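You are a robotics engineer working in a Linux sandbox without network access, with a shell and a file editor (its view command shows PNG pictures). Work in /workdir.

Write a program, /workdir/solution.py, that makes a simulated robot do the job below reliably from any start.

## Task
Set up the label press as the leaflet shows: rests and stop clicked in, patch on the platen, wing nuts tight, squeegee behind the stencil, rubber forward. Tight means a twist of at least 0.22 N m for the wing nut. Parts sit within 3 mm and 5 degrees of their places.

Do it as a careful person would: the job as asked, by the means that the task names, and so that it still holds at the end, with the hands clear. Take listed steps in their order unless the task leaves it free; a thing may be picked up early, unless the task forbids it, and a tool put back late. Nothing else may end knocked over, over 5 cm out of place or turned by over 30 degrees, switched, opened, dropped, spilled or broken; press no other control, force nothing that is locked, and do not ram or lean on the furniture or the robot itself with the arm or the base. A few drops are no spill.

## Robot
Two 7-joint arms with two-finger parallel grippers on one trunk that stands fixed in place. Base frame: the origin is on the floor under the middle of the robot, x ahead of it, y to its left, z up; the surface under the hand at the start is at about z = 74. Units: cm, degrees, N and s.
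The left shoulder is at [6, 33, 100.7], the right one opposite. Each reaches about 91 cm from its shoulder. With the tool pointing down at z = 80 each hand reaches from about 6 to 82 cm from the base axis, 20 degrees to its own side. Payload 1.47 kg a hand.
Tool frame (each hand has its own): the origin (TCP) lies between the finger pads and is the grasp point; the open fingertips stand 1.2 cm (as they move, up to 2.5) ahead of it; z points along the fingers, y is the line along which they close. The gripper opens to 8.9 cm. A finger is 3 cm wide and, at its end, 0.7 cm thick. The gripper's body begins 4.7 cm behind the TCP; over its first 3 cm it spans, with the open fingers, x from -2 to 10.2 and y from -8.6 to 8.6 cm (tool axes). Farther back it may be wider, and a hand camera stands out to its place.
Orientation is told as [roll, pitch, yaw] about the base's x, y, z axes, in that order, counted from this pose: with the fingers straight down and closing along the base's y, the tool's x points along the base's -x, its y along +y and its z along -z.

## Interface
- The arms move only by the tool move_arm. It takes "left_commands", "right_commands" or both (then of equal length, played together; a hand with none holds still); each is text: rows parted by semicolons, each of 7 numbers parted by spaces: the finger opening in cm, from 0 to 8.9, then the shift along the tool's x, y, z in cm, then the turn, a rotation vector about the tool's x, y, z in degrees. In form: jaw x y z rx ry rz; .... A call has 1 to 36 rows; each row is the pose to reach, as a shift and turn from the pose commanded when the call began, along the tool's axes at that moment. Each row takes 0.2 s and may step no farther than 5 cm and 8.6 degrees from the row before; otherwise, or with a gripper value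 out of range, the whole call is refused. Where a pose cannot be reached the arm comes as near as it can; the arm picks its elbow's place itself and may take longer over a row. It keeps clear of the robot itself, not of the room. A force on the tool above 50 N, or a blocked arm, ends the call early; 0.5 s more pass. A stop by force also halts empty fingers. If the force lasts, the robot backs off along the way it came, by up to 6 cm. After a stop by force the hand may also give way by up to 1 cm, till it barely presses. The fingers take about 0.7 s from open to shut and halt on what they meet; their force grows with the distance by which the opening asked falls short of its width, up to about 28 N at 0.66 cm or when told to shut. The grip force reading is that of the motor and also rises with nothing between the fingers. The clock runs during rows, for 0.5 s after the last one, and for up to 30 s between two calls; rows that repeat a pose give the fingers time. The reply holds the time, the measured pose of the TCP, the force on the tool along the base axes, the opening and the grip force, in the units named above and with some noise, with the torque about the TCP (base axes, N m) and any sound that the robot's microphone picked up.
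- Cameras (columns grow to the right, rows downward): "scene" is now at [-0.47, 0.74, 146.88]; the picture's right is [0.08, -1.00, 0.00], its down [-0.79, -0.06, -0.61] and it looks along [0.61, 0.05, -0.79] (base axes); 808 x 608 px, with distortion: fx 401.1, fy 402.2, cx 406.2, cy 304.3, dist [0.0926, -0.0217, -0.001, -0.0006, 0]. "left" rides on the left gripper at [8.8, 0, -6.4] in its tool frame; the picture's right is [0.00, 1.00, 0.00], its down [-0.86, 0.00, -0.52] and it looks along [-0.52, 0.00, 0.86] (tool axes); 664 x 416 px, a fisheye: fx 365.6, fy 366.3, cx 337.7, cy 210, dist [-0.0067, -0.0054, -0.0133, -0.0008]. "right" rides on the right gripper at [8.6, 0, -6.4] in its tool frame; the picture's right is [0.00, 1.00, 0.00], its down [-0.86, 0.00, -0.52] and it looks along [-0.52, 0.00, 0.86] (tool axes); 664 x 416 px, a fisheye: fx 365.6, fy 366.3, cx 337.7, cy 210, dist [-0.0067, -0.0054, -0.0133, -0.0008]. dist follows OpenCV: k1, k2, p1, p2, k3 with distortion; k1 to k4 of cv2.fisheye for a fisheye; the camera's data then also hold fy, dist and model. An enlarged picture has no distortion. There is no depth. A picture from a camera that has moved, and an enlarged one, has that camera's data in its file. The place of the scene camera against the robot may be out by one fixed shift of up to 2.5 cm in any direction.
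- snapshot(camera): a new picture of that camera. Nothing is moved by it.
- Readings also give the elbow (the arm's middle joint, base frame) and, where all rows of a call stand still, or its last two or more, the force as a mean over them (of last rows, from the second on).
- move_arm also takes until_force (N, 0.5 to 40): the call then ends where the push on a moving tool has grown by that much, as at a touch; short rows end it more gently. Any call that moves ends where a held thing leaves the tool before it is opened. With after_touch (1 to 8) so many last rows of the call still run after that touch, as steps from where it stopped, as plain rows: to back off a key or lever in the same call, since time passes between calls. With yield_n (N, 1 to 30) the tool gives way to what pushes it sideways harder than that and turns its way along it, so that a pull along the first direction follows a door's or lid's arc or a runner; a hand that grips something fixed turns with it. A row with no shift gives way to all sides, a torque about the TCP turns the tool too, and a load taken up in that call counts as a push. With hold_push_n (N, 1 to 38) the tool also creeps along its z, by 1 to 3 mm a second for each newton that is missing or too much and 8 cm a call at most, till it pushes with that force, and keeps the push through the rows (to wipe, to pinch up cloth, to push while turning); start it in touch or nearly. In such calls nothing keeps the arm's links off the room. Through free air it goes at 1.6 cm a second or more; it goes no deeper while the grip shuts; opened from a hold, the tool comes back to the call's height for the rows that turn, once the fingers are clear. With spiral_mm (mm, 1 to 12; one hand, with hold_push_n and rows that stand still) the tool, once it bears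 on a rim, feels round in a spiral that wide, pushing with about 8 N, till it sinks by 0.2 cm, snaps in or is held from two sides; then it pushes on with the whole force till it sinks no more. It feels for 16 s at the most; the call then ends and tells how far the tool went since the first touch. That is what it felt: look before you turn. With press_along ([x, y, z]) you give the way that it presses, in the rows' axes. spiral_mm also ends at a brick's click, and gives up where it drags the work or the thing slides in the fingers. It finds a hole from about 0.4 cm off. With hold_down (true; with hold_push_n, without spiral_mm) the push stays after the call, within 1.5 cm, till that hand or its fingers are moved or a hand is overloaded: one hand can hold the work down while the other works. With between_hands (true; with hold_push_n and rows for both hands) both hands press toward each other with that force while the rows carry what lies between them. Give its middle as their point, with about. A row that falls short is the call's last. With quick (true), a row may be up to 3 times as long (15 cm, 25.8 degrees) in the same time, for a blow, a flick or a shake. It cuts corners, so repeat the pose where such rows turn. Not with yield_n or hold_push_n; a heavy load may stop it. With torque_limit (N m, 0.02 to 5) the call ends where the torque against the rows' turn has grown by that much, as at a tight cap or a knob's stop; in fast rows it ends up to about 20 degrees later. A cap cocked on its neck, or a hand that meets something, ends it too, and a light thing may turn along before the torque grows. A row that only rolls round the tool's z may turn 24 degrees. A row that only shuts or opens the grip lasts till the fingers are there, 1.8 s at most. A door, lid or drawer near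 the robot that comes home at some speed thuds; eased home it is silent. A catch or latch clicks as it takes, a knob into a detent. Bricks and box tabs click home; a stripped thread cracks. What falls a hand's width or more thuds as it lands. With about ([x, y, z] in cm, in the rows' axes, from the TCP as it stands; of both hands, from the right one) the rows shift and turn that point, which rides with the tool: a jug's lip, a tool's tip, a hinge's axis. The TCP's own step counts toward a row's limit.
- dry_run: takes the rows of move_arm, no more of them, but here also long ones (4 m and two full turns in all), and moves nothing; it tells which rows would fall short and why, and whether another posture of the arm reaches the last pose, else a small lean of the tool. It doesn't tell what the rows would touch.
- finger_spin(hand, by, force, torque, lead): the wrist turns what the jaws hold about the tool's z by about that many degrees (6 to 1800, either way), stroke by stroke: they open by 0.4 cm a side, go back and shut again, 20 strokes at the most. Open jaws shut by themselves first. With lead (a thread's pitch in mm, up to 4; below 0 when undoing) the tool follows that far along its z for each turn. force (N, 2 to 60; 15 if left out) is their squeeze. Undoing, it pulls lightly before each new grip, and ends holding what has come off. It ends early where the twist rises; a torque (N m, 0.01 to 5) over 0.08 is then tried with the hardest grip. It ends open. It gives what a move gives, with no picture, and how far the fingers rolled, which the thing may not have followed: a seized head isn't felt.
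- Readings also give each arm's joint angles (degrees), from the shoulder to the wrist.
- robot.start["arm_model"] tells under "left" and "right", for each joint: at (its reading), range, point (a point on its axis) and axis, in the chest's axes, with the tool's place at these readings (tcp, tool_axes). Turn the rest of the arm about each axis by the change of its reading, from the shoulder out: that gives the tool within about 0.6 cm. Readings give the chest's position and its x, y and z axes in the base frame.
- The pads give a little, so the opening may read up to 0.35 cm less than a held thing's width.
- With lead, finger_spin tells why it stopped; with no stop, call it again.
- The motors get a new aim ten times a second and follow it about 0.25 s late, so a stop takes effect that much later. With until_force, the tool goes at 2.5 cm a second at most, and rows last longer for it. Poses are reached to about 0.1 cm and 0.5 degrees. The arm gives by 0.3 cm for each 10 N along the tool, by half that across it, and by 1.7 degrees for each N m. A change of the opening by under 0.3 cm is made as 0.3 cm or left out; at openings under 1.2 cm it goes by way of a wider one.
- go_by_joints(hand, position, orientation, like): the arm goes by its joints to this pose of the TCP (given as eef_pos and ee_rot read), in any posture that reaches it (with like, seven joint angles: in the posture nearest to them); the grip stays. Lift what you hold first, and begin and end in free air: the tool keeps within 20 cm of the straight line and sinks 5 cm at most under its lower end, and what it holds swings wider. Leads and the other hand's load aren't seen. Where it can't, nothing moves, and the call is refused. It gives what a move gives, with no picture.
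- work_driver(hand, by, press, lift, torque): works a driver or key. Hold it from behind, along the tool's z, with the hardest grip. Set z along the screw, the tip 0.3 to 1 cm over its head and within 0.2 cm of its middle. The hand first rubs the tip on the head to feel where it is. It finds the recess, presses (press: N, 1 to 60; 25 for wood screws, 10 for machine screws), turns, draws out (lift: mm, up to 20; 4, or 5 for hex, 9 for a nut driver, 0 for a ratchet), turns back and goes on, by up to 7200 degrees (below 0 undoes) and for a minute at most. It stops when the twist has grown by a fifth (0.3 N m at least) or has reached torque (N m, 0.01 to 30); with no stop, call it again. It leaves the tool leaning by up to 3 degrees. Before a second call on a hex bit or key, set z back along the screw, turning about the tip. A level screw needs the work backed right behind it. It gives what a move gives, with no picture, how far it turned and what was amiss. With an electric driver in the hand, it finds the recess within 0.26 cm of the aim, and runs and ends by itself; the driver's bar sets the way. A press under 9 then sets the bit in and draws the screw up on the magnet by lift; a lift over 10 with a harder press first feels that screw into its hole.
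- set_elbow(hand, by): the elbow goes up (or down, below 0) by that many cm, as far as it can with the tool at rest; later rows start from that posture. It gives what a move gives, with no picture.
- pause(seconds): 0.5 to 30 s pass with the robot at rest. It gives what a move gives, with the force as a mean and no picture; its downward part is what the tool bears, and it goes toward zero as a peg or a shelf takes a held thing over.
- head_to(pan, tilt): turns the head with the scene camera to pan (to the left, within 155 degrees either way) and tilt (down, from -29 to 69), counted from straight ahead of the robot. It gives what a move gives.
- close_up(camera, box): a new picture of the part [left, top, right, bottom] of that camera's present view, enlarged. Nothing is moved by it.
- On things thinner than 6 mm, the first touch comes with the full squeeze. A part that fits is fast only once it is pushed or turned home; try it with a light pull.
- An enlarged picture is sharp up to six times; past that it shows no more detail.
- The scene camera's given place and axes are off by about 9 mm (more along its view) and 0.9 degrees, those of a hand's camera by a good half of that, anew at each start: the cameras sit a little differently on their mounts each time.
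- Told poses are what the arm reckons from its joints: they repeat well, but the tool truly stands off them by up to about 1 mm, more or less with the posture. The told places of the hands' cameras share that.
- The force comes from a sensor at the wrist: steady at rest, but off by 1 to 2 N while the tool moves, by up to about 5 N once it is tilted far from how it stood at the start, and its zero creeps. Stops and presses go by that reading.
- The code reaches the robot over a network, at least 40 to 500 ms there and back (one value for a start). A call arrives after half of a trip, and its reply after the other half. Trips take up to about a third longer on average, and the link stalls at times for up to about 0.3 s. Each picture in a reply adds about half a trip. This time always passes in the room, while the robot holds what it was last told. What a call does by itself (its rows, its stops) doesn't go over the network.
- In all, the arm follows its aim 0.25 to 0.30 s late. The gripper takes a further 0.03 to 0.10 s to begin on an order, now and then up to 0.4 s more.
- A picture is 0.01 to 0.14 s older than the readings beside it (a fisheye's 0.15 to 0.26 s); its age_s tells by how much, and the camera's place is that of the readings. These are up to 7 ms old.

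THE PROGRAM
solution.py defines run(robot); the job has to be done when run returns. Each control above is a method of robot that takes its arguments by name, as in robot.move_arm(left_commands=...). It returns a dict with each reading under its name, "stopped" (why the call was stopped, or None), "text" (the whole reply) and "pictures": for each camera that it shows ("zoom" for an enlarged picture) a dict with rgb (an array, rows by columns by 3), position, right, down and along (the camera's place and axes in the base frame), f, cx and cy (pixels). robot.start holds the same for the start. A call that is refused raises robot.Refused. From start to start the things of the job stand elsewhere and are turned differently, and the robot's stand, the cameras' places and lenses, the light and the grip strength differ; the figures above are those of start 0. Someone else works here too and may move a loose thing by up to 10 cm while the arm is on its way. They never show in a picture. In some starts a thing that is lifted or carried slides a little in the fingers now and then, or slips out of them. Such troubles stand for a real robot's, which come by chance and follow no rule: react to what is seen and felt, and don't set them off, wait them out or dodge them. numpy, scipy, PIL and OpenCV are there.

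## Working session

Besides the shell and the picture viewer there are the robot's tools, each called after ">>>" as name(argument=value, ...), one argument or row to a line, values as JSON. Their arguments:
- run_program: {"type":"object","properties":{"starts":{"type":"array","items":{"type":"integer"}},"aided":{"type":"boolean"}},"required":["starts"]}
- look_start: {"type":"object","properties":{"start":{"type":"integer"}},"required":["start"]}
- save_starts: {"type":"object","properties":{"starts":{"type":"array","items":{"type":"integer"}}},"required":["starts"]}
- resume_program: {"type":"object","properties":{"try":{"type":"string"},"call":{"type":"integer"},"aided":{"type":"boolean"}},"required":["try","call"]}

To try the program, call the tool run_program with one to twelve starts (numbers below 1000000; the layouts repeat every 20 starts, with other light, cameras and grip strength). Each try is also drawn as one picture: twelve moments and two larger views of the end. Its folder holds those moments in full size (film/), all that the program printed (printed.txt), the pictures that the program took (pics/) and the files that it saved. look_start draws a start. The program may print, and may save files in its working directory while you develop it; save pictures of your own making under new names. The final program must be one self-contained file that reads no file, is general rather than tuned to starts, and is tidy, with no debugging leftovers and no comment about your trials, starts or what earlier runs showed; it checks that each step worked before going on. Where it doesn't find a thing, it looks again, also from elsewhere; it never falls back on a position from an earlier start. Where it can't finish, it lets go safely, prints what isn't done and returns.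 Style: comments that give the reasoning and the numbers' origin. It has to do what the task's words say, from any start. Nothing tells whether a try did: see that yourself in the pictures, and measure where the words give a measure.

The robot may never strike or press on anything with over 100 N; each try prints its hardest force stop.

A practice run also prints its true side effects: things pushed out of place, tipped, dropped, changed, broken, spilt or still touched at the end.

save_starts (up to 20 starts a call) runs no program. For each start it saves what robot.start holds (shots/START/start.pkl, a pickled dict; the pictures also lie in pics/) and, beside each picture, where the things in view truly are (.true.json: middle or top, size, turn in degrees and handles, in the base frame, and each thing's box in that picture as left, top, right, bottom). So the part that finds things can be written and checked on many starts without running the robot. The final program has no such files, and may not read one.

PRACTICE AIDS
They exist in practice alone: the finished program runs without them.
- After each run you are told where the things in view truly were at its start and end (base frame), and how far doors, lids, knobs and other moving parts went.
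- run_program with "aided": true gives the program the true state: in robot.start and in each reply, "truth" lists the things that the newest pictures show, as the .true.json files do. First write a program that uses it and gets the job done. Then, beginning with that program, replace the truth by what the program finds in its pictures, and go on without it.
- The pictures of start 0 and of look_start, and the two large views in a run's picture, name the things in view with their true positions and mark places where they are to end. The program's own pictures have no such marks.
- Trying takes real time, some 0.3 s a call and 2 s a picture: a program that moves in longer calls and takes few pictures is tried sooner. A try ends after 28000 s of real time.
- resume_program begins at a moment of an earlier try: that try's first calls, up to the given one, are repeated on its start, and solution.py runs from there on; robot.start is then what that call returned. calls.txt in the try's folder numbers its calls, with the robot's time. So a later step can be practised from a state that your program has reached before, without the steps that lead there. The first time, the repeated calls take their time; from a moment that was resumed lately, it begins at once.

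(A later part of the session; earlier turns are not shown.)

```bash
cd /workdir; cat src/i_handling.py src/k_run.py
```

```text
# ---------------------------------------------------------------------------------------------
# Picking up and putting down
# ---------------------------------------------------------------------------------------------

SEATED = 0.35  # heights are known to about 0.2 cm; a part on top of its pin stands 0.7 higher


def frame_for(thing):
    """Half the width, in the camera's pixels, of a picture that holds the thing at close range."""
    return 272 if thing.shape.radius > 6 else 200


def loose(bench, name):
    return [thing for thing in bench.things if thing.name == name and not thing.placed]


def review(bench, thing):
    """Finds a loose thing afresh in close pictures from two sides, or seeks it elsewhere. Its
    neighbours are sought anew too, where the pictures show their places empty."""
    def has_gone(other):
        others = bench.obstacles(other)
        return (any(shown(view, other.shape, other.pose, others) > 0.9 for view in views)
                and agreement(views, KINDS[other.name], other.pose, others) < 0.2)

    views = bench.inspect(thing.middle, 21 + thing.shape.radius, 3 if bench.mishaps else 2)
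    gone = [other for name in KINDS for other in loose(bench, name)
            if other is thing or norm(other.middle - thing.middle) < 15 and has_gone(other)]
    bench.things = [other for other in bench.things if other not in gone]
    enter_finds(bench, views, sorted({other.name for other in gone}), SURE, gone)
    complete(bench, thing.name)
    return min(loose(bench, thing.name), key=lambda other: norm(other.middle - thing.middle))


def refit(bench, thing, views, height=0.0):
    """A thing's pose in these pictures, its score there, and the share of its edges found. A round
    one keeps its yaw; height is how far its level is in doubt."""
    kind, others = KINDS[thing.name], bench.obstacles(thing)
    is_round = is_upright(thing.pose) and not kind.restings[0][1]
    free = 1, 1, height, 0, 0, 0 if is_round else 5
    pose, share = settle(views, thing.shape, thing.pose, others, 0.2, free)
    pose[2, 3] = max(pose[2, 3], thing.pose[2, 3])  # rounded edges make it seem to lie deeper
    return pose, score_of(views, kind, pose, others, share), share


def confirm(bench, thing, view):
    """Corrects a thing's pose by a picture; fails if it doesn't show about where it should."""
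    pose, score, _ = refit(bench, thing, [view])
    if score < PRESENT:
        raise Trouble(f"the {thing.name} is not where it was")
    thing.pose = pose


def rise(arm, height, stride=1.0):
    return arm.move(shift(z=height) @ arm.aim, stride)


def squeeze(arm, width):
    """Grips a thing of this width; returns whether the fingers halted on it. Asking 0.8 cm less
    gives the full force, and keeps empty fingers from swinging on down into the table."""
    stopped = arm.set_jaw(width - 0.8 if width > 2 else 0)
    return not stopped and -0.3 < arm.gap - width < 0.25


def holds(arm):
    return arm.load is not None and arm.gap > arm.width - 0.3


def check_load(arm):
    if not holds(arm):
        raise Trouble(f"the {arm.load.name} slipped out of the fingers")


def fit_in_hand(view, shape, grip, others):
    """A held thing's pose in the tool, and the share of its edges found. Flat pads leave it free
    to slide and to turn only in their own plane."""
    hand = inv(view.camera) @ view.hand
    sight = view, shape, lambda step: hand @ about_middle(shape, grip, step), others
    step, share = align([sight], [0.3, 0.1, 0.3, 0.5, 2, 0.5], 0.15)
    return about_middle(shape, grip, step), share


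def reach_round(bench, thing, arm, tool, width):
    """Brings open fingers down round a thing. Where the pads need all the depth there is, they
    feel for the ground, and then leave room for the way their tips swing down as they shut."""
    arm.set_jaw(opening_at(bench, thing, tool, width)[1])
    arm.home_in(drawn_up(tool, 3))
    if arm.move(tool, 0.3, until_force=4) and rows_needed(arm.pose, tool, 0.25) > 1:
        raise Trouble(f"the fingers met something on their way round the {thing.name}")
    if bench.room(Shape(finger_solids(width)[::2], step=0.8), tool, thing, 0.1) < 0.08:
        touched = arm.move(drawn_up(tool, -0.6), 0.1, until_force=3)
        swing = fingertip(width) - fingertip(arm.gap)
        arm.move(drawn_up(arm.pose, swing + 0.06) if touched else tool, 0.2)


def pick(bench, thing, arm, grasp):
    """Takes a last look, grips the thing, sees how it sits in the fingers, and lifts it."""
    view = bench.look_from(arm, drawn_up(thing.pose @ grasp.pose, HOVER), frame_for(thing))
    confirm(bench, thing, view)
    tool = thing.pose @ grasp.pose
    reach_round(bench, thing, arm, tool, grasp.width)
    if not squeeze(arm, grasp.width):
        raise Trouble(f"the fingers shut to {arm.gap} cm where the {thing.name} was")
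    x, _, z = (inv(tool) @ arm.pose)[:3, 3]  # across the pads, their closing has centred it
    grip = inv(grasp.pose @ shift(x, 0, z))
    view, middle = arm.look(frame_for(thing)), thing.shape.middle
    arm.seen, share = fit_in_hand(view, thing.shape, grip, bench.obstacles(thing))
    if share < 0.45 or norm(carry(arm.seen, middle) - carry(grip, middle)) > 1:
        raise Trouble(f"the {thing.name} doesn't sit in the fingers as it should")
    arm.load, arm.grip, arm.width = thing, grip, arm.gap
    if rise(arm, 1.5, 0.3) or rise(arm, HOVER - 1.5):
        raise Trouble(f"the {thing.name} did not come up")
    check_load(arm)


def watch_load(arm):
    """Takes a picture, and follows the load if it has sunk or turned in the fingers.

    Rounded edges make a fit err along the sight line by up to 0.5 cm. So only the change since
    the grasp counts, without its part along that line, and only beyond a scatter of 0.2 cm.
    """
    check_load(arm)
    shape, view = arm.load.shape, arm.look(frame_for(arm.load))
    down = -arm.pose[2, :3] * (1, 0, 1)
    fits = [(*fit_in_hand(view, shape, shift(*down * slide) @ arm.seen, []), slide)
            for slide in (0, 0.35, 0.7, 1.05, 1.4)]
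    seen, share, _ = max(fits, key=lambda fit: fit[1] - 0.04 * fit[2])
    if share < 0.45:
        raise Trouble(f"the {arm.load.name} has turned in the fingers")
    before, now = carry(arm.seen, shape.middle), carry(seen, shape.middle)
    ways = np.array([unit(now - EYE), down])
    astray, sunk = np.linalg.solve(ways @ ways.T + 0.02 * np.eye(2), ways @ (now - before))
    seen = shift(*-np.array([astray, min(sunk, 0)]) @ ways) @ seen
    if norm(carry(seen, shape.corners) - carry(arm.seen, shape.corners), axis=1).mean() > 0.2:
        arm.grip, arm.seen = seen @ inv(arm.seen) @ arm.grip, seen
    return view


def measure_press(bench, arm, view):
    """Where the press lies to this arm in this posture, as tool poses are off by up to 1 mm. One
    picture errs about as much as the calibration does, so the mean of the two is taken."""
    plate = hinged(bench.plate_angle)
    others = [(thing.shape, thing.pose) for thing in bench.things if thing.placed]
    others += [(arm.load.shape, view.hand @ arm.grip)] if arm.load else []
    back, middle = inv(view.camera), arm.press @ shift(x=-10)

    def press(step):
        return middle @ shift(*step[:2]) @ turn(z=step[2]) @ shift(x=10)

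    sights = [(view, PRESS, lambda step: back @ press(step), others + [(PLATE, arm.press @ plate)]),
              (view, PLATE, lambda step: back @ press(step) @ plate, others)]
    return press(align(sights, [0.1, 0.1, 0.2], 0.12)[0] / 2)


def lower(arm, goal, beyond=0.4):
    """Lowers the load straight down till it meets something; returns its height over the goal."""
    height = (goal @ inv(arm.grip))[2, 3]
    arm.move(shift(z=height - beyond - arm.pose[2, 3]) @ arm.aim, 0.15, until_force=4)
    return arm.pose[2, 3] - height


def seat(arm, goal, entry):
    """Puts the load on its pins or in its hole, which it first meets entry over the goal. There
    is only 0.5 mm of play, so it often lands on the rim and has to feel its way in."""
    for _ in range(2):
        arm.home_in(shift(z=entry + 0.5) @ goal @ inv(arm.grip))
        over = lower(arm, goal)
        if over > SEATED and holds(arm):
            arm.rows([np.zeros(6)] * 3, hold_push_n=8, spiral_mm=4,
                     press_along=(-arm.pose[2, :3]).round(4).tolist())
            over = lower(arm, goal)
        if over <= SEATED or not holds(arm):  # if it has slipped out here, it may have fallen right
            return
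        rise(arm, entry + 2 - over, 0.4)
        watch_load(arm)
    raise Trouble(f"the {arm.load.name} stays {over:.1f} cm over its place")


def seat_between_ribs(arm, goal):
    """The platen's ribs are 3.5 mm high and leave the patch under 2 mm of play to each side; where
    it lands on one, it is tried a little to the left and to the right."""
    for aside in (0, 0.15, -0.15, 0.3, -0.3):
        arm.home_in(shift(z=0.9) @ goal @ shift(y=aside) @ inv(arm.grip))
        if lower(arm, goal) < 0.22 or not holds(arm):
            return
    raise Trouble("the patch does not get between the ribs")


def let_go(arm, pose):
    """Opens the fingers by 3 mm a side, which fits in anywhere, and draws them up off the thing."""
    arm.load.pose, arm.load = pose, None
    arm.set_jaw(arm.width + 0.6)
    rise(arm, HOVER)


def put_down(bench, arm, goal, resting):
    """Sets the load down on the table, or back in its holder."""
    bench.travel(arm, shift(z=4) @ goal @ inv(arm.grip))
    grip = arm.grip
    with contextlib.suppress(Trouble):  # however it has turned, it is lowered till it touches
        watch_load(arm)
    check_load(arm)
    if slant_of(goal @ inv(arm.grip)) > 70:  # to right it, the wrist would come down on the table
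        arm.grip = grip
    seat(arm, goal, 1.2)
    let_go(arm, resting)


def handiest(bench, arms, tools):
    """Of these arms and tool poses, the pair that has reach and room with the least strain."""
    def strain(option):
        arm, tool = option
        joints = arm.posture(tool)
        if joints is None or bench.room(hand_shape(OPEN), shift(z=HOVER) @ tool) < 1:
            return np.inf
        elbow, wrist = joints[[3, 6]]
        return max(70 - elbow, 0) + abs(wrist - arm.joints[6]) / 10 + max(abs(wrist) - 140, 0)

    best = min(itertools.product(arms, tools), key=strain, default=None)
    if best is None or strain(best) == np.inf:
        raise Trouble("no hand has the reach and the room for it")
    return best


def drag_clear(bench, thing):
    """Shut fingertips bear on a thing that no grasp suits and draw it 4 cm toward more room, and
    toward the middle of the arms' reach. If it leans on another, it falls flat on the way."""
    def rate(way):
        poses = [shift(*way * part) @ thing.pose for part in (0.25, 0.5, 0.75, 1)]
        rooms = [min(room_between(thing.shape, pose, *wall, 2.5) for wall in walls)
                 for pose in poses]
        inward = unit((45, 0, 0) - thing.middle * (1, 1, 0))
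        return sum(rooms) + 10 * min(*rooms, 0) + 0.1 * way @ inward

    def has_room(tool):
        return all(bench.room(hand_shape(0), shift(*way * part) @ tool, thing) > 0.1
                   for part in (0, 0.5, 1))

    if thing.name in ("rest", "stop") and is_upright(thing.pose):  # it would take its holder along
        raise Trouble(f"no grasp gets the {thing.name} out of its hole")
    heights = carry(thing.pose, thing.shape.corners)[:, 2]
    walls = [(Shape([solid], step=0.5), pose) for shape, pose in bench.obstacles(thing)
             for solid in shape.solids if carry(pose, solid)[:, 2].max() > heights.min() + 0.4]
    way = max(circle(4, 0), key=rate)
    top = shift(*thing.middle[:2], heights.max() + fingertip(0))
    tools = [top @ turn(z=yaw) @ DOWN for yaw in ANY_YAW]
    arm, tool = handiest(bench, bench.arms, filter(has_room, tools))
    bench.travel(arm, shift(z=HOVER) @ tool)
    arm.set_jaw(0)
    arm.home_in(shift(z=1) @ tool)
    if arm.move(shift(z=heights.min() - heights.max()) @ tool, 0.15, until_force=3):
        arm.move(shift(*way) @ arm.pose, 0.25, hold_push_n=4, until_force=12)
        thing.pose = shift(*(arm.pose - tool)[:2, 3]) @ thing.pose
    rise(arm, HOVER)


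def fetch(bench, name, goals, height):
    """Picks up a thing of this name in a grasp that suits one of the goals, by way of stopovers
    where need be. Returns the arm and that goal."""
    complete(bench, name)
    place = goals[0][:3, 3]
    thing = min(loose(bench, name),
                key=lambda thing: (not is_upright(thing.pose), norm(thing.middle - place)))
    for _ in range(6):
        thing = review(bench, thing)
        planner = Planner(bench, thing, goals, height)
        misses = sum(norm(goal[:2, 3] - thing.middle[:2]) < 2.5 for _, goal in bench.mishaps)
        direct = misses != 3 and planner.direct(thing.pose)
        if direct:
            pick(bench, thing, direct.arm, direct.grasp)
            return direct.arm, direct.goal
        stopover = misses != 3 and planner.stopover()
        if stopover:
            (_, arm, grasp, goal), resting = stopover
            pick(bench, thing, arm, grasp)
            put_down(bench, arm, goal, resting)
        else:  # also after three misses at one spot: it may not lie as it seems to
            drag_clear(bench, thing)
    raise Trouble(f"the {name} would not come to lie fit for its grasp")


def withdraw(bench, arm):
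    """After trouble: puts back what the hand holds, and leaves it empty and clear of the work."""
    if holds(arm):
        try:
            put_down(bench, arm, arm.load.pose, arm.load.pose)
        except (Trouble, arm.robot.Refused):
            if holds(arm):
                lower(arm, shift(z=bench.level - lowest(arm.load.shape, arm.pose @ arm.grip))
                      @ arm.pose @ arm.grip)
                let_go(arm, arm.pose @ arm.grip)
    if arm.load:  # lost: it is sought first under the place where that happened
        shape, pose = arm.load.shape, arm.pose @ arm.grip
        floor = support(bench, carry(pose, [shape.middle]))[0]
        arm.load.pose, arm.load = shift(z=floor - lowest(shape, pose)) @ pose, None
    if bench.tool_room(arm, arm.pose) < 2:
        arm.set_jaw(max(arm.jaw, arm.gap + 0.6))
        rise(arm, HOVER)
    if slant_of(arm.pose) > 45:  # the wrist may be too cramped for any way but up and upright
        axis = unit(np.cross(arm.pose[:3, 2], (0, 0, -1)))
        point = shift(*arm.pose[:3, 3])
        arm.move(shift(z=12) @ point @ turn(*axis * slant_of(arm.pose)) @ inv(point) @ arm.pose)


# ---------------------------------------------------------------------------------------------
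# The job
# ---------------------------------------------------------------------------------------------

def clear_hands(bench):
    for arm in bench.arms:
        bench.park(arm)


# In the leaflet's order. A part's row: its name, its place in the press's frame, the yaws it may
# have there, and how far over its place it first meets a pin, a stud or a rim.
STEPS = [
    ("find the press and its parts", take_stock),
    ("fold the hinge plate down", fold_plate),
    ("click in the left rest", click_in, "rest", RED_SOCKETS[0]),
    ("click in the right rest", click_in, "rest", RED_SOCKETS[1]),
    ("click in the stop", click_in, "stop", YELLOW_SOCKET),
    ("put the platen on its pins", lay, "platen", (-15.1, 0, BOARD_TOP), (0, 180), 1.3),
    ("lay the patch on the platen", lay, "patch", (-15.1, 0, 3.6), (0, 180), 0.35),
    ("put a spacer on the right stud", lay, "spacer", (*STUDS[0], PLATE_TOP), ANY_YAW, 5.0),
    ("put a spacer on the left stud", lay, "spacer", (*STUDS[1], PLATE_TOP), ANY_YAW, 5.0),
    ("put the screen on the studs", lay, "screen", (-11.95, 0, 4.3), (0,), 4.2),
    ("put the clamp bar on the studs", lay, "bar", (-4.0, 0, 6.1), (0, 180), 2.4),
    ("tighten a wing nut on the right stud", fasten, STUDS[0]),
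    ("tighten a wing nut on the left stud", fasten, STUDS[1]),
    ("lay the squeegee behind the stencil", lay, "squeegee", (-9.2, 0, 4.45), (0,), 2.7),
    ("take the hands clear", clear_hands),
]
TRIES = 7


def attempt(bench, failures, title, step, *arguments):
    """Runs a step till it works, freeing the hands after each failure; returns whether it did."""
    bench.mishaps = []
    bench.listen()
    for _ in range(TRIES):
        try:
            step(bench, *arguments)
            return True
        except failures as failure:
            print(f"{title}: {failure}")
            bench.mishaps.append(bench.errand)
        for arm in bench.arms:
            with contextlib.suppress(*failures):
                withdraw(bench, arm)
    return False


def run(robot):
    bench, failures = Bench(robot), (Trouble, robot.Refused)
    for index, step in enumerate(STEPS):
        if not attempt(bench, failures, *step):
            with contextlib.suppress(*failures):
                clear_hands(bench)
            print("Not done: " + "; ".join(title for title, *_ in STEPS[index:]))
            return
    print("The press is set up.")
```

```bash
cd /workdir; cat src/j_steps.py src/h_plan.py
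```

```text
# ---------------------------------------------------------------------------------------------
# The leaflet's steps
# ---------------------------------------------------------------------------------------------

UNPINNED = ("patch", "squeegee")  # nothing but the hand's aim puts these in their places


def fold_plate(bench):
    """Shut fingers push the plate down along its arc, between the studs and 1 cm from its edge.
    They touch it with their near edge, so their middle goes 0.6 cm farther back."""
    def tool(angle, start, off=0.0):
        point = carry(bench.press @ hinged(angle), (-4.6, 0, PLATE_TOP + off))
        point += 0.6 * bench.press[:3, 0] + (0, 0, fingertip(0))
        return shift(*point - start[:3, 3]) @ start

    angle = bench.plate_angle
    arm, start = handiest(bench, bench.arms, [tool(angle, bench.press @ turn(z=yaw) @ DOWN, 1)
                                              for yaw in (90, 270)])
    bench.travel(arm, shift(z=HOVER) @ start)
    arm.set_jaw(0)
    if not arm.move(start, 1.0, until_force=6):
        arm.move(tool(angle, start), 0.2, until_force=6)
        for part in np.array_split(np.arange(angle, -4, -2.5), 2):
            arm.play([tool(max(step, -2), start) for step in part], until_force=25)
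    rise(arm, 7)
    arm.set_jaw(OPEN)
    measure_plate(bench, [arm.look()])
    if abs(bench.plate_angle) > 3:
        measure_plate(bench, bench.inspect(carry(bench.press, (-3, 0, PLATE_TOP)), 25))
    if abs(bench.plate_angle) > 3:
        raise Trouble(f"the hinge plate stands at {bench.plate_angle:.0f} degrees")
    bench.plate_angle = 0.0


def bring(bench, name, place, yaws, entry):
    """Fetches a part and seats it at a place on the press. Returns the arm, which holds it."""
    goals = [bench.press @ shift(*place) @ turn(z=yaw) for yaw in yaws]
    arm, goal = fetch(bench, name, goals, entry + 2)
    if name == "nut":  # with the wrist wound back, for a long first turn
        goal = wound(arm, carry(goal @ inv(arm.grip), (0, 0, 0)), WOUND_BACK) @ arm.grip
    bench.travel(arm, shift(z=entry + 2) @ goal @ inv(arm.grip))
    goal = measure_press(bench, arm, watch_load(arm)) @ inv(bench.press) @ goal
    bench.listen()
    if name == "patch":
        seat_between_ribs(arm, goal)
    else:
        seat(arm, goal, entry)
    return arm


def shows_in_place(bench, part, views):
    """Whether a part shows at its pose, with a margin on the task's 3 mm and 5 degrees. Pins and
    studs leave less play than that, so where they hold it only a gross miss is believed. Two thirds
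    or more of its edges fit where it is seated, about half where it rides on a pin."""
    height, allowed = (0.2, 0.2) if part.name in UNPINNED else (0, 0.45)
    pose, score, share = refit(bench, part, views, height)
    miss = inv(part.pose) @ pose
    return (score > PRESENT and share > 0.57 and norm(miss[:2, 3]) < allowed
            and miss[2, 3] < SEATED and norm(turn_of(miss)) < 3)


def look_round(bench, arm, part):
    """Pictures of a part from three sides, which fix its place to about 0.4 mm."""
    return bench.inspect(part.middle, 21 + part.shape.radius, 3, arm)


def fallen_into_place(bench, name, place):
    """Whether the part, lost near its place or not to be seen elsewhere, lies just there."""
    arm = bench.nearer(carry(bench.press, place))
    part = Thing(name, arm.press @ shift(*place))
    lost = sorted(loose(bench, name), key=lambda thing: norm(thing.middle - part.middle))
    lost = [thing for thing in lost[:1] if norm(thing.middle - part.middle) < 8]
    if not lost and not missing(bench, name):
        return False
    views, known = look_round(bench, arm, part), bench.things
    bench.things = [thing for thing in known if thing not in lost]
    if shows_in_place(bench, part, views):
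        return True
    bench.things = known
    return False


def lay(bench, name, place, yaws, entry):
    """Puts a part at its place. The two arms disagree by a millimetre or two, so it is checked
    against the press as the looking arm knows it, and then entered exactly at its place."""
    if not (bench.mishaps and fallen_into_place(bench, name, place)):
        arm = bring(bench, name, place, yaws, entry)
        laid = arm.load
        let_go(arm, arm.press @ shift(*place))
        arm.set_jaw(OPEN)
        glance = name not in UNPINNED and shows_in_place(bench, laid, [arm.look(frame_for(laid))])
        if not (glance or shows_in_place(bench, laid, look_round(bench, arm, laid))):
            raise Trouble(f"the {name} doesn't show at its place")
        bench.things.remove(laid)
    part = Thing(name, bench.press @ shift(*place))
    part.placed = True
    bench.things.append(part)
    return part


def press_home(bench, arm):
    """Pushes harder by steps till it snaps. The arm bends sideways under load, which would jam the
    peg, so the tool gives way. A held push ends at 38 N; 0.45 cm more make the 45 N it may take."""
    for push in (8, 14, 20, 26, 32, 38):
        if bench.heard("snap") or arm.rows([np.zeros(6)] * 10, hold_push_n=push, yield_n=1):
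            break
    else:
        if not bench.heard("snap"):
            arm.rows([(0, 0, depth, 0, 0, 0) for depth in (0.15, 0.3, 0.45, 0.45)])
    arm.rows([np.zeros(6)] * 10, hold_push_n=1, yield_n=1)


def click_in(bench, name, socket):
    """A peg drops in to 1 mm short of home; shut fingers then press on its top."""
    peg = lay(bench, name, (*socket, 0.7), ANY_YAW, 1.1)
    arm = bench.errand[0]
    top = carry(arm.press, (*socket, 0.7 + peg.shape.corners[:, 2].max() + fingertip(0)))
    arm, tool = handiest(bench, [arm], [arm.upright(top, twist) for twist in range(30, 331, 30)])
    peg.placed = False
    bench.travel(arm, shift(z=3) @ tool)
    arm.set_jaw(0)
    arm.home_in(shift(z=1) @ tool)
    touched = arm.move(shift(z=-0.5) @ tool, 0.15, until_force=4)
    if touched and abs(arm.pose[2, 3] - tool[2, 3]) < SEATED:
        press_home(bench, arm)
        peg.placed = bench.heard("snap")
    rise(arm, HOVER)
    if not peg.placed:
        raise Trouble(f"the {name} did not click in")


# ---------------------------------------------------------------------------------------------
# The wing nuts
# ---------------------------------------------------------------------------------------------

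WING_SPAN, WING_THICKNESS = [grasp[0] for grasp in GRASPS["nut"]]
NUT_GRIP = GRASPS["nut"][0][1][2] + fingertip(WING_SPAN)  # the TCP's height over the nut's foot
THREAD_START, BAR_TOP = 7.8, 7.1  # a nut slips 0.7 cm over the stud's tip before its thread takes
PITCH = 0.125  # M8
TIGHT = 0.38  # N m: the task's 0.22, plus the 0.15 by which a reading may chatter
WOUND_BACK, WOUND_UP = 30, 320  # the wrist's range for clockwise turns


def wound(arm, point, progress):
    """The tool pointing down at a point, with the wrist this far through a clockwise turn."""
    return arm.upright(point, 180 + arm.sign * (progress - 180))


def progress_of(arm):
    start = wound(arm, arm.pose[:3, 3], 0)
    return turn_of(inv(start) @ arm.pose)[2] % 360


def roll(arm, angle, step, **options):
    """Turns the tool about its own axis, clockwise from above, in rows of at most this step."""
    angles = np.linspace(0, angle, int(abs(angle) / step) + 2)[1:]
    return arm.rows([(0, 0, 0, 0, 0, angle) for angle in angles], **options)


def start_nut(bench, stud):
    """Sets a nut on a stud and gives it a first turn under a light push; a pull tells that the
    thread has taken. Returns with the nut in the fingers."""
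    arm = bring(bench, "nut", (*stud, THREAD_START), ANY_YAW, STUD_TOP - THREAD_START)
    check_load(arm)
    for _ in range(2):
        roll(arm, (WOUND_UP - WOUND_BACK) / 2, 12, hold_push_n=4, torque_limit=0.15)
    height = arm.pose[2, 3]
    arm.move(shift(z=0.8) @ arm.aim, 0.08, until_force=7)
    check_load(arm)
    if arm.pose[2, 3] - height > 0.2:
        rise(arm, 3)
        raise Trouble("the nut's thread did not take")
    nut, arm.load = arm.load, None
    nut.pose, nut.placed = arm.pose @ arm.grip, True
    nut.pose[2, 3] = arm.press[2, 3] + THREAD_START - PITCH * (progress_of(arm) - WOUND_BACK) / 360
    return arm, nut


def regrip(bench, arm, nut):
    """Takes the nut anew by its wing tips, with the wrist wound back as far as they allow."""
    x, y, z = nut.pose[:3, 3]
    point = x, y, max(z, arm.press[2, 3] + BAR_TOP) + NUT_GRIP
    progress = progress_of(arm)
    arm.set_jaw(WING_SPAN + 1.2)
    if progress - 180 > WOUND_BACK:
        roll(arm, -180, 22.6)
    arm.home_in(wound(arm, point, progress_of(arm)))
    if not squeeze(arm, WING_SPAN):
        raise Trouble(f"the fingers shut to {arm.gap} cm on the nut's wings")


def find_wings(bench, nut):
    """Sees how a nut stands on its stud, and brings open fingers round its wing tips."""
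    views, others = bench.inspect(nut.middle, 23), bench.obstacles(nut)
    free = 0.1, 0.1, 0.1, 0, 0, 10
    poses = [settle(views, nut.shape, nut.pose @ turn(z=yaw), others, 0.15, free)[0]
             for yaw in range(0, 180, 15)]
    pose = max(poses, key=lambda pose: agreement(views, KINDS["nut"], pose, others))
    if agreement(views, KINDS["nut"], pose, others) < 0.3:
        raise Trouble("the nut doesn't show on its stud")
    nut.pose = pose
    arm, tool = handiest(bench, [views[0].arm], [shift(z=NUT_GRIP) @ pose @ turn(z=yaw) @ DOWN
                                                 for yaw in (0, 180)])
    bench.travel(arm, shift(z=HOVER) @ tool)
    arm.set_jaw(WING_SPAN + 1.2)
    if arm.move(tool, 0.3, until_force=4):
        raise Trouble("the fingers met something on their way round the nut")
    return arm


def run_down(bench, arm, nut):
    """Screws a nut down by half turns till it bears; slowly at the end, so as to stop there."""
    for _ in range(18):  # 0.7 cm of thread make 11 half turns
        regrip(bench, arm, nut)
        before, over = progress_of(arm), nut.pose[2, 3] - arm.press[2, 3] - BAR_TOP
        stopped = roll(arm, WOUND_UP - before, 15 if over > 0.2 else 6, torque_limit=0.08)
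        turned = progress_of(arm) - before
        nut.pose = nut.pose @ shift(z=-PITCH * turned / 360) @ turn(z=-turned)
        over -= PITCH * turned / 360
        if stopped and (over < 0.1 or over < 0.4 and turned < 25):  # else it may be chatter
            return
    raise Trouble("the nut does not come to bear on the bar")


def tighten(bench, arm, nut):
    """Takes the wings by their faces, over the stud's tip: there the pads' whole width is the
    lever. Turns in small steps till two readings in a row, which chatter, show the twist."""
    point = (*nut.pose[:2, 3], arm.press[2, 3] + STUD_TOP + 0.2 + fingertip(WING_THICKNESS))
    progress = progress_of(arm)
    arm.set_jaw(WING_SPAN + 1.2)
    arm.move(wound(arm, point, progress), 1.0)
    roll(arm, -90 if progress - 90 > WOUND_BACK else 90, 22.6)
    unloaded, twists = arm.torque[2], [0.0]
    if not squeeze(arm, WING_THICKNESS):
        raise Trouble(f"the fingers shut to {arm.gap} cm on the nut's wings")
    while min(twists[-2:]) < TIGHT and len(twists) < 35 and not bench.heard("crack"):
        arm.rows([(0, 0, 0, 0, 0, 2)] * 3)
        twists.append(arm.torque[2] - unloaded)
    arm.set_jaw(WING_SPAN + 1.2)
    rise(arm, HOVER)
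    if min(twists[-2:]) < TIGHT:
        raise Trouble(f"the nut's twist came to only {max(twists):.2f} N m")


def fasten(bench, stud):
    """Screws a nut onto a stud, or goes on with the one that is already on it."""
    place = carry(bench.press, (*stud, BAR_TOP))
    started = [thing for thing in bench.things
               if thing.name == "nut" and thing.placed and norm(thing.middle - place) < 3]
    arm, nut = (find_wings(bench, started[0]), started[0]) if started else start_nut(bench, stud)
    run_down(bench, arm, nut)
    tighten(bench, arm, nut)


# ---------------------------------------------------------------------------------------------
# Choosing arm and grasp
# ---------------------------------------------------------------------------------------------

Grasp = collections.namedtuple("Grasp", "pose width cost")  # pose: the tool in the thing's frame
Plan = collections.namedtuple("Plan", "cost arm grasp goal")

ANY_YAW = range(0, 360, 30)
HOVER = 6.0  # how far over its grasp the hand takes its last look, and lifts the thing to

# Grasps from above: (width, the fingertips' place on the thing, yaws, cost). Yaw 0 closes along
# the thing's y. The tips go as deep as what it stands on allows, as it may slide in the grip. The
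# squeegee is held high, because the ribs on the fingers' backs must stay over the screen's frame.
ACROSS, ALONG = (0, 180), (90, 270)
GRASPS = {
    "rest": [(1.8, (0, 0, 2.0), ANY_YAW, 0)],
    "stop": [(1.6, (0, 0, 2.6), ANY_YAW, 0)],
    "platen": [(5.6, (0, y, 0.3), ALONG, abs(y)) for y in (0, -2, 2, -5.5, 5.5)],
    "patch": [(5.2, (0, 0, -0.08), ALONG, 0)]
    + [(5.2, (0, y, 0.06), ALONG, 1 + abs(y)) for y in (0, -2.5, 2.5)],
    "spacer": [(2.4, (0, 0, 0.1), ANY_YAW, 0)],
    "screen": [(3.2, (7.8, 0, 0.3), ALONG, 0), (2.2, (-8.3, 0, 0.45), ALONG, 2)]
    + [(2.2, (x, y, 0.45), ACROSS, 1 + abs(x)) for x in (0, -4, 3) for y in (-8.9, 8.9)],
    "bar": [(2.4, (0, y, 0.1), ALONG, abs(y)) for y in (0, -2.5, 2.5, -6, 6)],
    "nut": [(4.16, (0, 0, 0.8), ACROSS, 0), (0.44, (0, 0, 1.35), ALONG, 1.5)],
    "squeegee": [(4.2, (0, 0, 0.72), ALONG, 0)]
    + [(4.2, (0, y, 0.2), ALONG, 2 + abs(y)) for y in (0, -3, 3)],
}

# Grasps of a thing on its side, whose x then points down: (width, the fingertips' place, yaws,
# the fingers' slant from its axis). A pad is 3.2 cm wide; these places keep its one corner off
# the table as the thing lies, and its other corner off the ground once the thing is stood up.
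# The later ones of each thing only serve to fetch it out of a tight spot, or, with a slant over
# 90 degrees, to lay it on its side when it has landed head down.
SIDE_GRASPS = {
    "rest": [(1.8, (0.7, 0, 2.5), ACROSS, 90), (1.8, (0.0, 0, 2.35), ACROSS, 60),
             (1.8, (-0.6, 0, 1.8), ACROSS, 30), (3.7, (0.7, 0, 1.85), ALONG, 90),
             (1.8, (-0.45, 0, 2.6), ACROSS, 140)],
    "stop": [(1.6, (0.6, 0, 3.2), ACROSS, 90), (1.6, (-0.1, 0, 2.6), ACROSS, 60),
             (1.6, (-0.7, 0, 2.2), ACROSS, 30), (5.2, (0.6, 0, 2.6), ALONG, 90)],
    "spacer": [(2.4, (0.5, 0, 1.1), ACROSS, 90), (2.4, (0.5, 0, -0.3), ACROSS, 90),
               (0.8, (0.3, 0, 0.4), ALONG, 90)],
    "nut": [(4.16, (0.85, 0, 1.9), ACROSS, 90), (4.16, (0.85, 0, 0.9), ACROSS, 90),
            (2.3, (0.72, 0, 1.15), ALONG, 90), (4.16, (-0.05, 0, 2.55), ACROSS, 122),
            (4.16, (-1.1, 0, 1.95), ACROSS, 180)],
    "platen": [(1.8, (-0.8, 0, 0.9), ALONG, 90)],
    "bar": [(1.0, (-0.2, y, 0.5), ALONG, 90) for y in (0, -3, 3)],
    "squeegee": [(1.6, (0.3, y, 0.8), ALONG, 90) for y in (0, -3, 3)],
}


def leaning(radius, angle):
    return shift(x=radius) @ turn(y=angle) @ shift(x=-radius)


# On the edge of its foot, a nut tips upright from up to 45 degrees, the flat parts from about 70.
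# So they may be let go leaning, and the hand that took them from above stays off the table.
LEANING = {"nut": leaning(0.9, 27), "spacer": leaning(1.2, 52), "platen": leaning(2.8, 55),
           "bar": leaning(1.2, 55), "squeegee": leaning(2.1, 55)}


def is_upright(pose):
    return pose[2, 2] > 0.7


def unroll(pose):
    """The turn about its own axis after which the x of a thing on its side points down."""
    return turn(z=np.degrees(np.arctan2(-pose[2, 1], -pose[2, 0])))


def grasps(name, pose):
    def tool(width, tips, yaw, slant=0):
        return shift(*tips) @ turn(y=-slant) @ turn(z=yaw) @ DOWN @ shift(z=-fingertip(width))

    if not is_upright(pose):
        return [Grasp(unroll(pose) @ tool(width, tips, yaw, slant), width, 0)
                for width, tips, yaws, slant in SIDE_GRASPS.get(name, []) for yaw in yaws]
    found = [Grasp(tool(width, tips, yaw), width, cost)
             for width, tips, yaws, cost in GRASPS[name] for yaw in yaws]
    if SHAPES[name].radius < 3:  # narrower than a pad, so the pad can stand aside from an obstacle
        found += [Grasp(grasp.pose @ shift(x=x), grasp.width, grasp.cost + 1.5)
                  for grasp in found for x in (-0.8, 0.8)]
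    for grasp in list(found):
        if name == "squeegee" and grasp.cost == 0:  # the high hold has none of the pads to spare
            continue
        if name != "patch":  # a shallower hold
            found.append(Grasp(grasp.pose @ shift(z=-0.3), grasp.width, grasp.cost + 4))
        for side in (-1, 1):  # leaning by 12 degrees over the pads' corner gains 5 cm of reach
            corner = shift(1.5 * side, 0, fingertip(grasp.width))
            found.append(Grasp(grasp.pose @ corner @ turn(y=-12 * side) @ inv(corner), grasp.width,
                               grasp.cost + 5))
    return sorted(found, key=lambda grasp: grasp.cost)


def drawn_up(tool, height):
    """The tool drawn up by this height, as steeply as the plane of its pads allows."""
    return shift(*height * unit((0, 0, 1) - tool[2, 1] * tool[:3, 1])) @ tool


def opening_at(bench, thing, tool, width):
    """The opening for fingers round a thing of this width, with the room to their sides; the
    widest that leaves as much room outside them as inside, or failing that the best."""
    def rate(spare):
        opening = round(min(width + 2 * spare, OPEN), 1)
        if bench.room(hand_shape(opening), tool, thing, 0.1) < 0.03:
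            return -1, opening
        return min(spare, bench.room(hand_shape(opening), drawn_up(tool, 0.6), thing, 0.7)), opening

    best = rate(0.7)
    return best if best[0] > 0.5 else max(best, rate(0.45), rate(0.25))


def effort(bench, arm, thing, tool, width, rise):
    """The cost of having the tool here, and rise above it: infinite without reach or room."""
    berth = bench.berth(bench.arms[arm is bench.arms[0]])
    if norm((berth - tool)[:2, 3]) < 24:  # the robot would keep it off the other hand, parked there
        return np.inf
    joints = arm.posture(tool)
    if joints is None or arm.posture(shift(z=rise) @ tool, joints) is None:
        return np.inf
    room, _ = opening_at(bench, thing, tool, width)
    if room < 0.1:
        return np.inf
    # A stretched elbow (joint 4 under 50 degrees) and a wrist near its limit leave no reserve.
    strain = max(50 - joints[3], 0) / 15 + max(abs(joints[6]) - 140, 0) / 15 + abs(joints[6]) / 1000
    failures = sum(other is arm and rows_needed(goal, tool, 5.0) < 2
                   for other, goal in bench.mishaps)
    return 6 * (0.7 - room) + strain + abs(tool[1, 3] - arm.shoulder[1]) / 100 + 2 * failures


def free_spots(bench, thing):
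    """Places on the table with 4 cm of room all round the thing, each at least 10 cm from the
    ones before, nearest first. The table's edge isn't known, so none lies nearer to the robot
    than the things on it do."""
    reach = thing.shape.radius + 4
    disc = Shape([rod(reach, 0.1, 3)], step=2)
    nearest = min(carry(pose, shape.corners)[:, 0].min() for shape, pose in bench.obstacles())
    spots = [np.array([x, y, bench.level]) for x in np.arange(nearest + reach - 3, 70, 2.5)
             for y in np.arange(-45, 46, 2.5)]
    taken = []
    for spot in sorted(spots, key=lambda spot: norm(spot - (40, 0, bench.level))):
        if (all(norm(spot - other) >= 10 for other in taken)
                and bench.room(disc, shift(*spot), thing, 0.05) > 0):
            taken.append(spot)
            yield shift(*spot)


class Planner:
    """Weighs the ways to bring a thing to one of its goals, where it must be able to rise."""

    def __init__(self, bench, thing, goals, rise):
        self.bench, self.thing, self.goals, self.rise, self.known = bench, thing, goals, rise, {}

    def effort(self, arm, tool, width, rise):
        key = (arm.side, width, rise, *tool.round(2).flat)
            self.known[key] = effort(self.bench, arm, self.thing, tool, width, rise)

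    def cheapest(self, pose, options, goals, rise):
        best = Plan(np.inf, None, None, None)
        for grasp, arm in itertools.product(options, self.bench.arms):
            if grasp.cost >= best.cost:
                break
            first = grasp.cost + self.effort(arm, pose @ grasp.pose, grasp.width, HOVER)
            for goal in goals if first < best.cost else []:
                total = first + self.effort(arm, goal @ grasp.pose, grasp.width, rise)
                if total < best.cost:
                    best = Plan(total, arm, grasp, goal)
        return best if best.arm else None

    def direct(self, pose):
        """The cheapest way from this pose to a goal in one grasp, or None. To be turned, a nut
        has to be held by its wing tips and from straight above."""
        options = grasps(self.thing.name, pose)
        if self.thing.name == "nut":
            options = [grasp for grasp in options if grasp.cost == 0 and is_upright(pose)]
        return self.cheapest(pose, options, self.goals, self.rise)

    def stopover(self):
        """A first move to a free spot: to stand a thing up, to turn it round for another grasp,
        or to pass it to the other arm. A spot from which one grasp leads to the goal comes first.
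        Returns the plan and the pose in which the thing will rest, or None."""
        name, pose = self.thing.name, self.thing.pose
        # A way: how the thing is let go, how it then rests, and whether that is its last stop.
        ways = [(UPRIGHT, UPRIGHT, True)]
        if not is_upright(pose):
            roll = inv(unroll(pose))
            lying = KINDS[name].restings[-1][0] @ roll
            ways = [(LEANING[name] @ roll, UPRIGHT, last)
                    for last in (True, False) if name in LEANING]
            ways += [(lying, lying, name not in LEANING)]
            if name == "nut":  # on its head it is too low for a slanted grasp, and is only toppled
                ways += [(head_down(2.1, 150) @ roll, head_down(1.4, 122) @ roll, False)]
        options, spots = grasps(name, pose), itertools.islice(free_spots(self.bench, self.thing), 8)
        for (release, resting, last), spot in itertools.product(ways, spots):
            found = []
            for place in (spot @ turn(z=yaw) for yaw in range(0, 360, 45)):
                first = self.cheapest(pose, options, [place @ release], 4.0)
                second = first and self.direct(place @ resting) if last else first
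                if second:
                    found.append((first.cost + second.cost, first, place @ resting))
            if found:
                return min(found, key=lambda way: way[0])[1:]
        return None
```

```bash
cd /workdir; cat dev/ed.py dev/x7.py dev/mkres.py dev/hooks.py dev/lg.sh; ls runs | tail -30; sed -n 280,295p runs/024_start602/calls.txt | cut -c1-160
```

```text
def sub(p,a,b):
    p='/workdir/'+p; s=open(p).read(); assert s.count(a)==1,(p,s.count(a),a); open(p,'w').write(s.replace(a,b))

# ===== experiment: go on from a step =====
def run(robot):
    bench, failures = Bench(robot), (Trouble, robot.Refused)
    P=[t.name for t in bench.things if t.placed]; first=2+len(P); once=[1]
    def wary(step):
        def g(bench,*a):
            if once: once.clear(); bench.mishaps.append(bench.errand)
            return step(bench,*a)
        return g
    for title,step,*a in STEPS[first:first+_COUNT]:
        if not attempt(bench, failures, title, wary(step), *a): print('gave up'); break
_COUNT=1
"""mkres.py RUN CALL -> dev/state.py: the bench as it was at the last picture at or before CALL+1"""
import sys,pickle,base64,zlib,glob,numpy as np
run,call=sys.argv[1],int(sys.argv[2]); start=int(run.split('start')[1])
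V=[v for v in pickle.load(open(f'/workdir/runs/{run}/views.pkl','rb')) if v['n']<=call+1]
import os
f=f'/workdir/runs/{run}/start.pkl'
S=pickle.load(open(f if os.path.exists(f) else f'/workdir/shots/{start}/start.pkl','rb'))
def L(x):
    if isinstance(x,np.ndarray): return ('A',x.tolist())
    if isinstance(x,dict): return {k:L(v) for k,v in x.items()}
    if isinstance(x,(list,tuple)): return [L(v) for v in x]
    return float(x) if isinstance(x,np.floating) else x
arms={s:{k:[v for v in V if v['side']==s][-1][k] for k in('mount','tones','press')} for s in('left','right')}
st=L(dict(call=call,model=S['arm_model'],chest=S['chest position'],arms=arms,bench=V[-1]['bench'])) 
open('/workdir/dev/state.py','w').write('\n_STATE=%r\n'%st)
print(V[-1]['n'],[(t[0],t[2]) for t in V[-1]['bench']['things']])


# ===== dev hooks =====
import types, sys, pickle, time, traceback
np.set_printoptions(precision=2, suppress=True, linewidth=220)
_LOG = None; _N = [0]; _VIEWS = []; _TRUTH = {}; _B = [None]
_KIND={'white platen':'platen','black patch':'patch','orange spacer':'spacer','violet label screen':'screen','clamp bar':'bar','label squeegee':'squeegee','red screen rest':'rest','yellow side stop':'stop','wing nut':'nut','stop holder':'holder','patch rest':'patch rest'}
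def log(*a):
    print(*a, file=_LOG, flush=True)
def _rel(p):
    b=_B[0]
    return carry(inv(b.press), p) if b is not None and b.press is not None else p
class _Robot:
    def __init__(s, r): s._r=r; s.start=r.start; s.Refused=r.Refused
    def __getattr__(s, name):
        f=getattr(s._r, name)
        def g(**kw):
            _N[0]+=1
            try: r=f(**kw)
            except s.Refused as e: log('  #%d REFUSED'%_N[0], name, e); raise
            if name=='close_up':
                s.truth=r.get('truth',[]); return r
            side=kw.get('hand') or ('left' if 'left_commands' in kw else 'right' if 'right_commands' in kw else None)
            if side is None: return r
            opts={k:v for k,v in kw.items() if not k.endswith('commands') and k not in('hand','position','orientation','like')}
            rows=kw.get(side+'_commands','').split(';')
            extra={k:v for k,v in r.items() if not k.startswith(('left_','right_','chest','head')) and 'joints allow' not in k and not k.startswith('stopped') and k not in('stopped','text','time_s','pictures','truth') and v}
            odd=[l for l in r['text'].split('\n') if l.strip() and not any(l.startswith(k) for k in r) and l.strip() not in str(r['stopped'])]
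            if odd: extra['TEXT']=odd
            log('  #%d'%_N[0], '%.0fs'%r['time_s'], name[:4], side[0], len(rows), 'jaw',rows[0].split()[:1], opts or '', _rel(np.array(r[side+'_eef_pos'])), r[side+'_ee_rot'], 'F',r[side+'_contact_force'],'M',r[side+'_wrist_torque'],'gap',r[side+'_finger_gap'], 'q357',np.array(r[side+'_joint angles'])[[2,4,6]].round(), 'STOP '+str(r['stopped']) if r['stopped'] else '', extra or '')
            return r
        return g
_init=Bench.__init__
def _U(x):
    if isinstance(x,tuple) and x[0]=='A': return np.array(x[1])
    if isinstance(x,dict): return {k:_U(v) for k,v in x.items()}
    return [_U(v) for v in x] if isinstance(x,list) else x
def _i(s, robot):
    st=_U(globals().get('_STATE'))
    if st: robot.start={'arm_model':st['model'],'chest position':st['chest'],**robot.start}; _N[0]=st['call']
    pickle.dump({k:robot.start[k] for k in('arm_model','chest position')},open('start.pkl','wb'))
    _init(s, robot); _B[0]=s
    if st:
        for a in s.arms: d=st['arms'][a.side]; a.mount,a.table_tones,a.press=d['mount'],np.float32(d['tones']),d['press']; a.jaw=round(min(a.gap,OPEN),1)
        d=st['bench']; s.level,s.press,s.leaflet,s.plate_angle=d['level'],d['press'],d['leaflet'],d['plate']
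        for n,p,pl in d['things']: s.things.append(Thing(n,p)); s.things[-1].placed=pl
Bench.__init__=_i
_look=Arm.look
def _l(s, half=220):
    v=_look(s, half); v.n=_N[0]; v.truth=s.robot.truth; b=_B[0]
    _VIEWS.append(dict(n=v.n, side=s.side, pose=s.pose.copy(), gap=s.gap, mount=s.mount.copy(), tones=s.table_tones, press=s.press, truth=v.truth, told=v.told, f=v.focal, centre=v.centre, grip=s.grip if s.load else None, load=s.load.name if s.load else None,
        bench=dict(level=b.level, press=b.press, leaflet=b.leaflet, plate=b.plate_angle, things=[(t.name,t.pose.copy(),t.placed) for t in b.things])))
    pickle.dump(_VIEWS, open('views.pkl','wb')); log('  #%d picture'%v.n, s.side[0]); return v
Arm.look=_l
def _true(view, name, pose):
    c=carry(pose, SHAPES[name].middle); e=[e for e in view.truth if _KIND.get(e['name'])==name]
    if not e: return ''
    e=min(e, key=lambda e: norm(c-e['centre'])); return 'vs truth %s tilt %s'%(c-e['centre'], e['tilt'])
def _six(T): return np.r_[T[:3,3], turn_of(T)]
def _wrap(name, after=None, before=None):
    f=globals()[name]
    def g(*a, **k):
        x=before(*a, **k) if before else None
        r=f(*a, **k)
        if after: after(x, r, *a, **k)
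        return r
    globals()[name]=g
_wrap('finds', lambda x,r,b,views,name,e: log(' finds',name,[(round(float(s),2),*_rel(carry(T,SHAPES[name].middle)).round(1).tolist(),'up' if is_upright(T) else 'side') for s,T in sorted(r,key=lambda f:-f[0])[:4]], _true(views[-1],name,max(r,key=lambda f:f[0])[1]) if r and views else ''))
_wrap('calibrate', lambda x,r,b,arm,v: log(' calib',arm.side,_six(arm.mount),_six(arm.press)))
_wrap('measure_plate', lambda x,r,b,v: log(' plate',b.plate_angle))
_wrap('confirm', lambda x,r,b,t,v: log(' confirm',t.name,_six(inv(x)@t.pose),_true(v,t.name,t.pose),'score %.2f'%(0.7*agreement([v],KINDS[t.name],t.pose,b.obstacles(t))+.3*settle([v],t.shape,t.pose,b.obstacles(t),.03)[1])), lambda b,t,v: t.pose.copy())
_F=[]
_wrap('fit_in_hand', lambda x,r,v,sh,g,o: _F.append((round(float(r[1]),2),*(carry(r[0],sh.middle)-carry(g,sh.middle)).round(2).tolist())))
def _pk(x,r,b,t,arm,g): log(' inhand',_F[-1]); _F.clear()
_wrap('pick',_pk)
def _wl(x,r,arm): log(' watch',arm.load.name,'fits',[f[0] for f in _F[-5:]],'first',_F[-5][1:],'APPLIED %s'%_six(inv(x)@arm.grip) if arm.grip is not x else '',_true(r,arm.load.name,r.hand@arm.grip)); _F.clear()
_wrap('watch_load',_wl,lambda arm: arm.grip)
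_wrap('refit',lambda x,r,b,t,V,*a: sys._getframe(2).f_code.co_name=='shows_in_place' and log('CHECK',t.name,len(V),'score %.2f share %.2f'%r[1:],'miss',_six(inv(t.pose)@r[0])[[0,1,2,5]],'fit',_true(V[-1],t.name,r[0]),'goal',_true(V[-1],t.name,t.pose)) if V else 0)
_wrap('measure_press', lambda x,r,b,arm,v: log(' press',_six(inv(x)@r),'abs',r[:3,3]), lambda b,arm,v: arm.press.copy())
_wrap('pick', None, lambda b,t,arm,g: log('PICK',t.name,arm.side,'cost',g.cost,'width',g.width,_rel(t.middle)))
_wrap('lower', lambda x,r,*a,**k: log(' lower left %.2f'%r))
_tinit=Trouble.__init__
def _ti(s,*a): _tinit(s,*a); log('TROUBLE',*a,_F or ''); _F.clear()
Trouble.__init__=_ti
_run=run
def run(robot):
    global _LOG
    _LOG=open('log.txt','w'); t=time.process_time()
    try: _run(_Robot(robot))
    except Exception: log(traceback.format_exc()); print(traceback.format_exc()[-300:])
    import resource; log('cpu %.0f'%(time.process_time()-t),'MB',resource.getrusage(0).ru_maxrss//1024)
#!/bin/bash
sed -e 's/np.float64//g' -e "s/'//g" -e 's/"[a-z]* joints allow a turn about the tools z of": \[[^]]*\]//' -e 's/{}//' -e 's/  */ /g' -e 's/\[ /[/g' -e 's/ \]/]/g' -e 's/, / /g' -e 's/until_force/uf/' -e 's/hold_push_n/push/' -e 's/torque_limit/tl/' -e 's/q357 \[[^]]*\]//' -e 's/-0\.0 /0 /g' -e 's/\b0\.0\b/0/g' -e 's/stopped in row/row/' -e 's/(\(right\|left\) hand)://' -e 's/the force on the tool changed by as much.*as was asked[^{]*/touch/' -e 's/\.0000\?//' -e 's/ move / /' -e 's/\(\.[0-9][0-9][0-9]\)[0-9]*/\1/g' -e 's/  */ /g' -e 's/ *$//' /workdir/runs/$1/log.txt | awk '/^ lag/{printf "%s",$0; next} {printf "\n%s",$0} END{print ""}'
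020_start406
020_start408
020_start409
020_start411
020_start415
020_start416
020_start418
020_start419
021_start418
022_start402
023_start500
023_start501
023_start503
023_start505
023_start507
023_start510
023_start512
023_start513
023_start514
023_start517
024_start602
024_start604
024_start606
024_start608
024_start609
024_start611
024_start615
024_start616
024_start618
024_start619
280 511.6 s close_up
281 515.4 s move_arm
282 516.2 s move_arm
283 517.3 s pause
284 517.4 s close_up
285 521.2 s move_arm
286 522.0 s move_arm
287 523.1 s pause
288 523.2 s close_up
289 538.2 s move_arm
290 542.7 s move_arm
291 544.5 s go_by_joints
292 545.4 s move_arm
293 548.8 s move_arm
294 550.4 s go_by_joints
295 551.2 s move_arm
```

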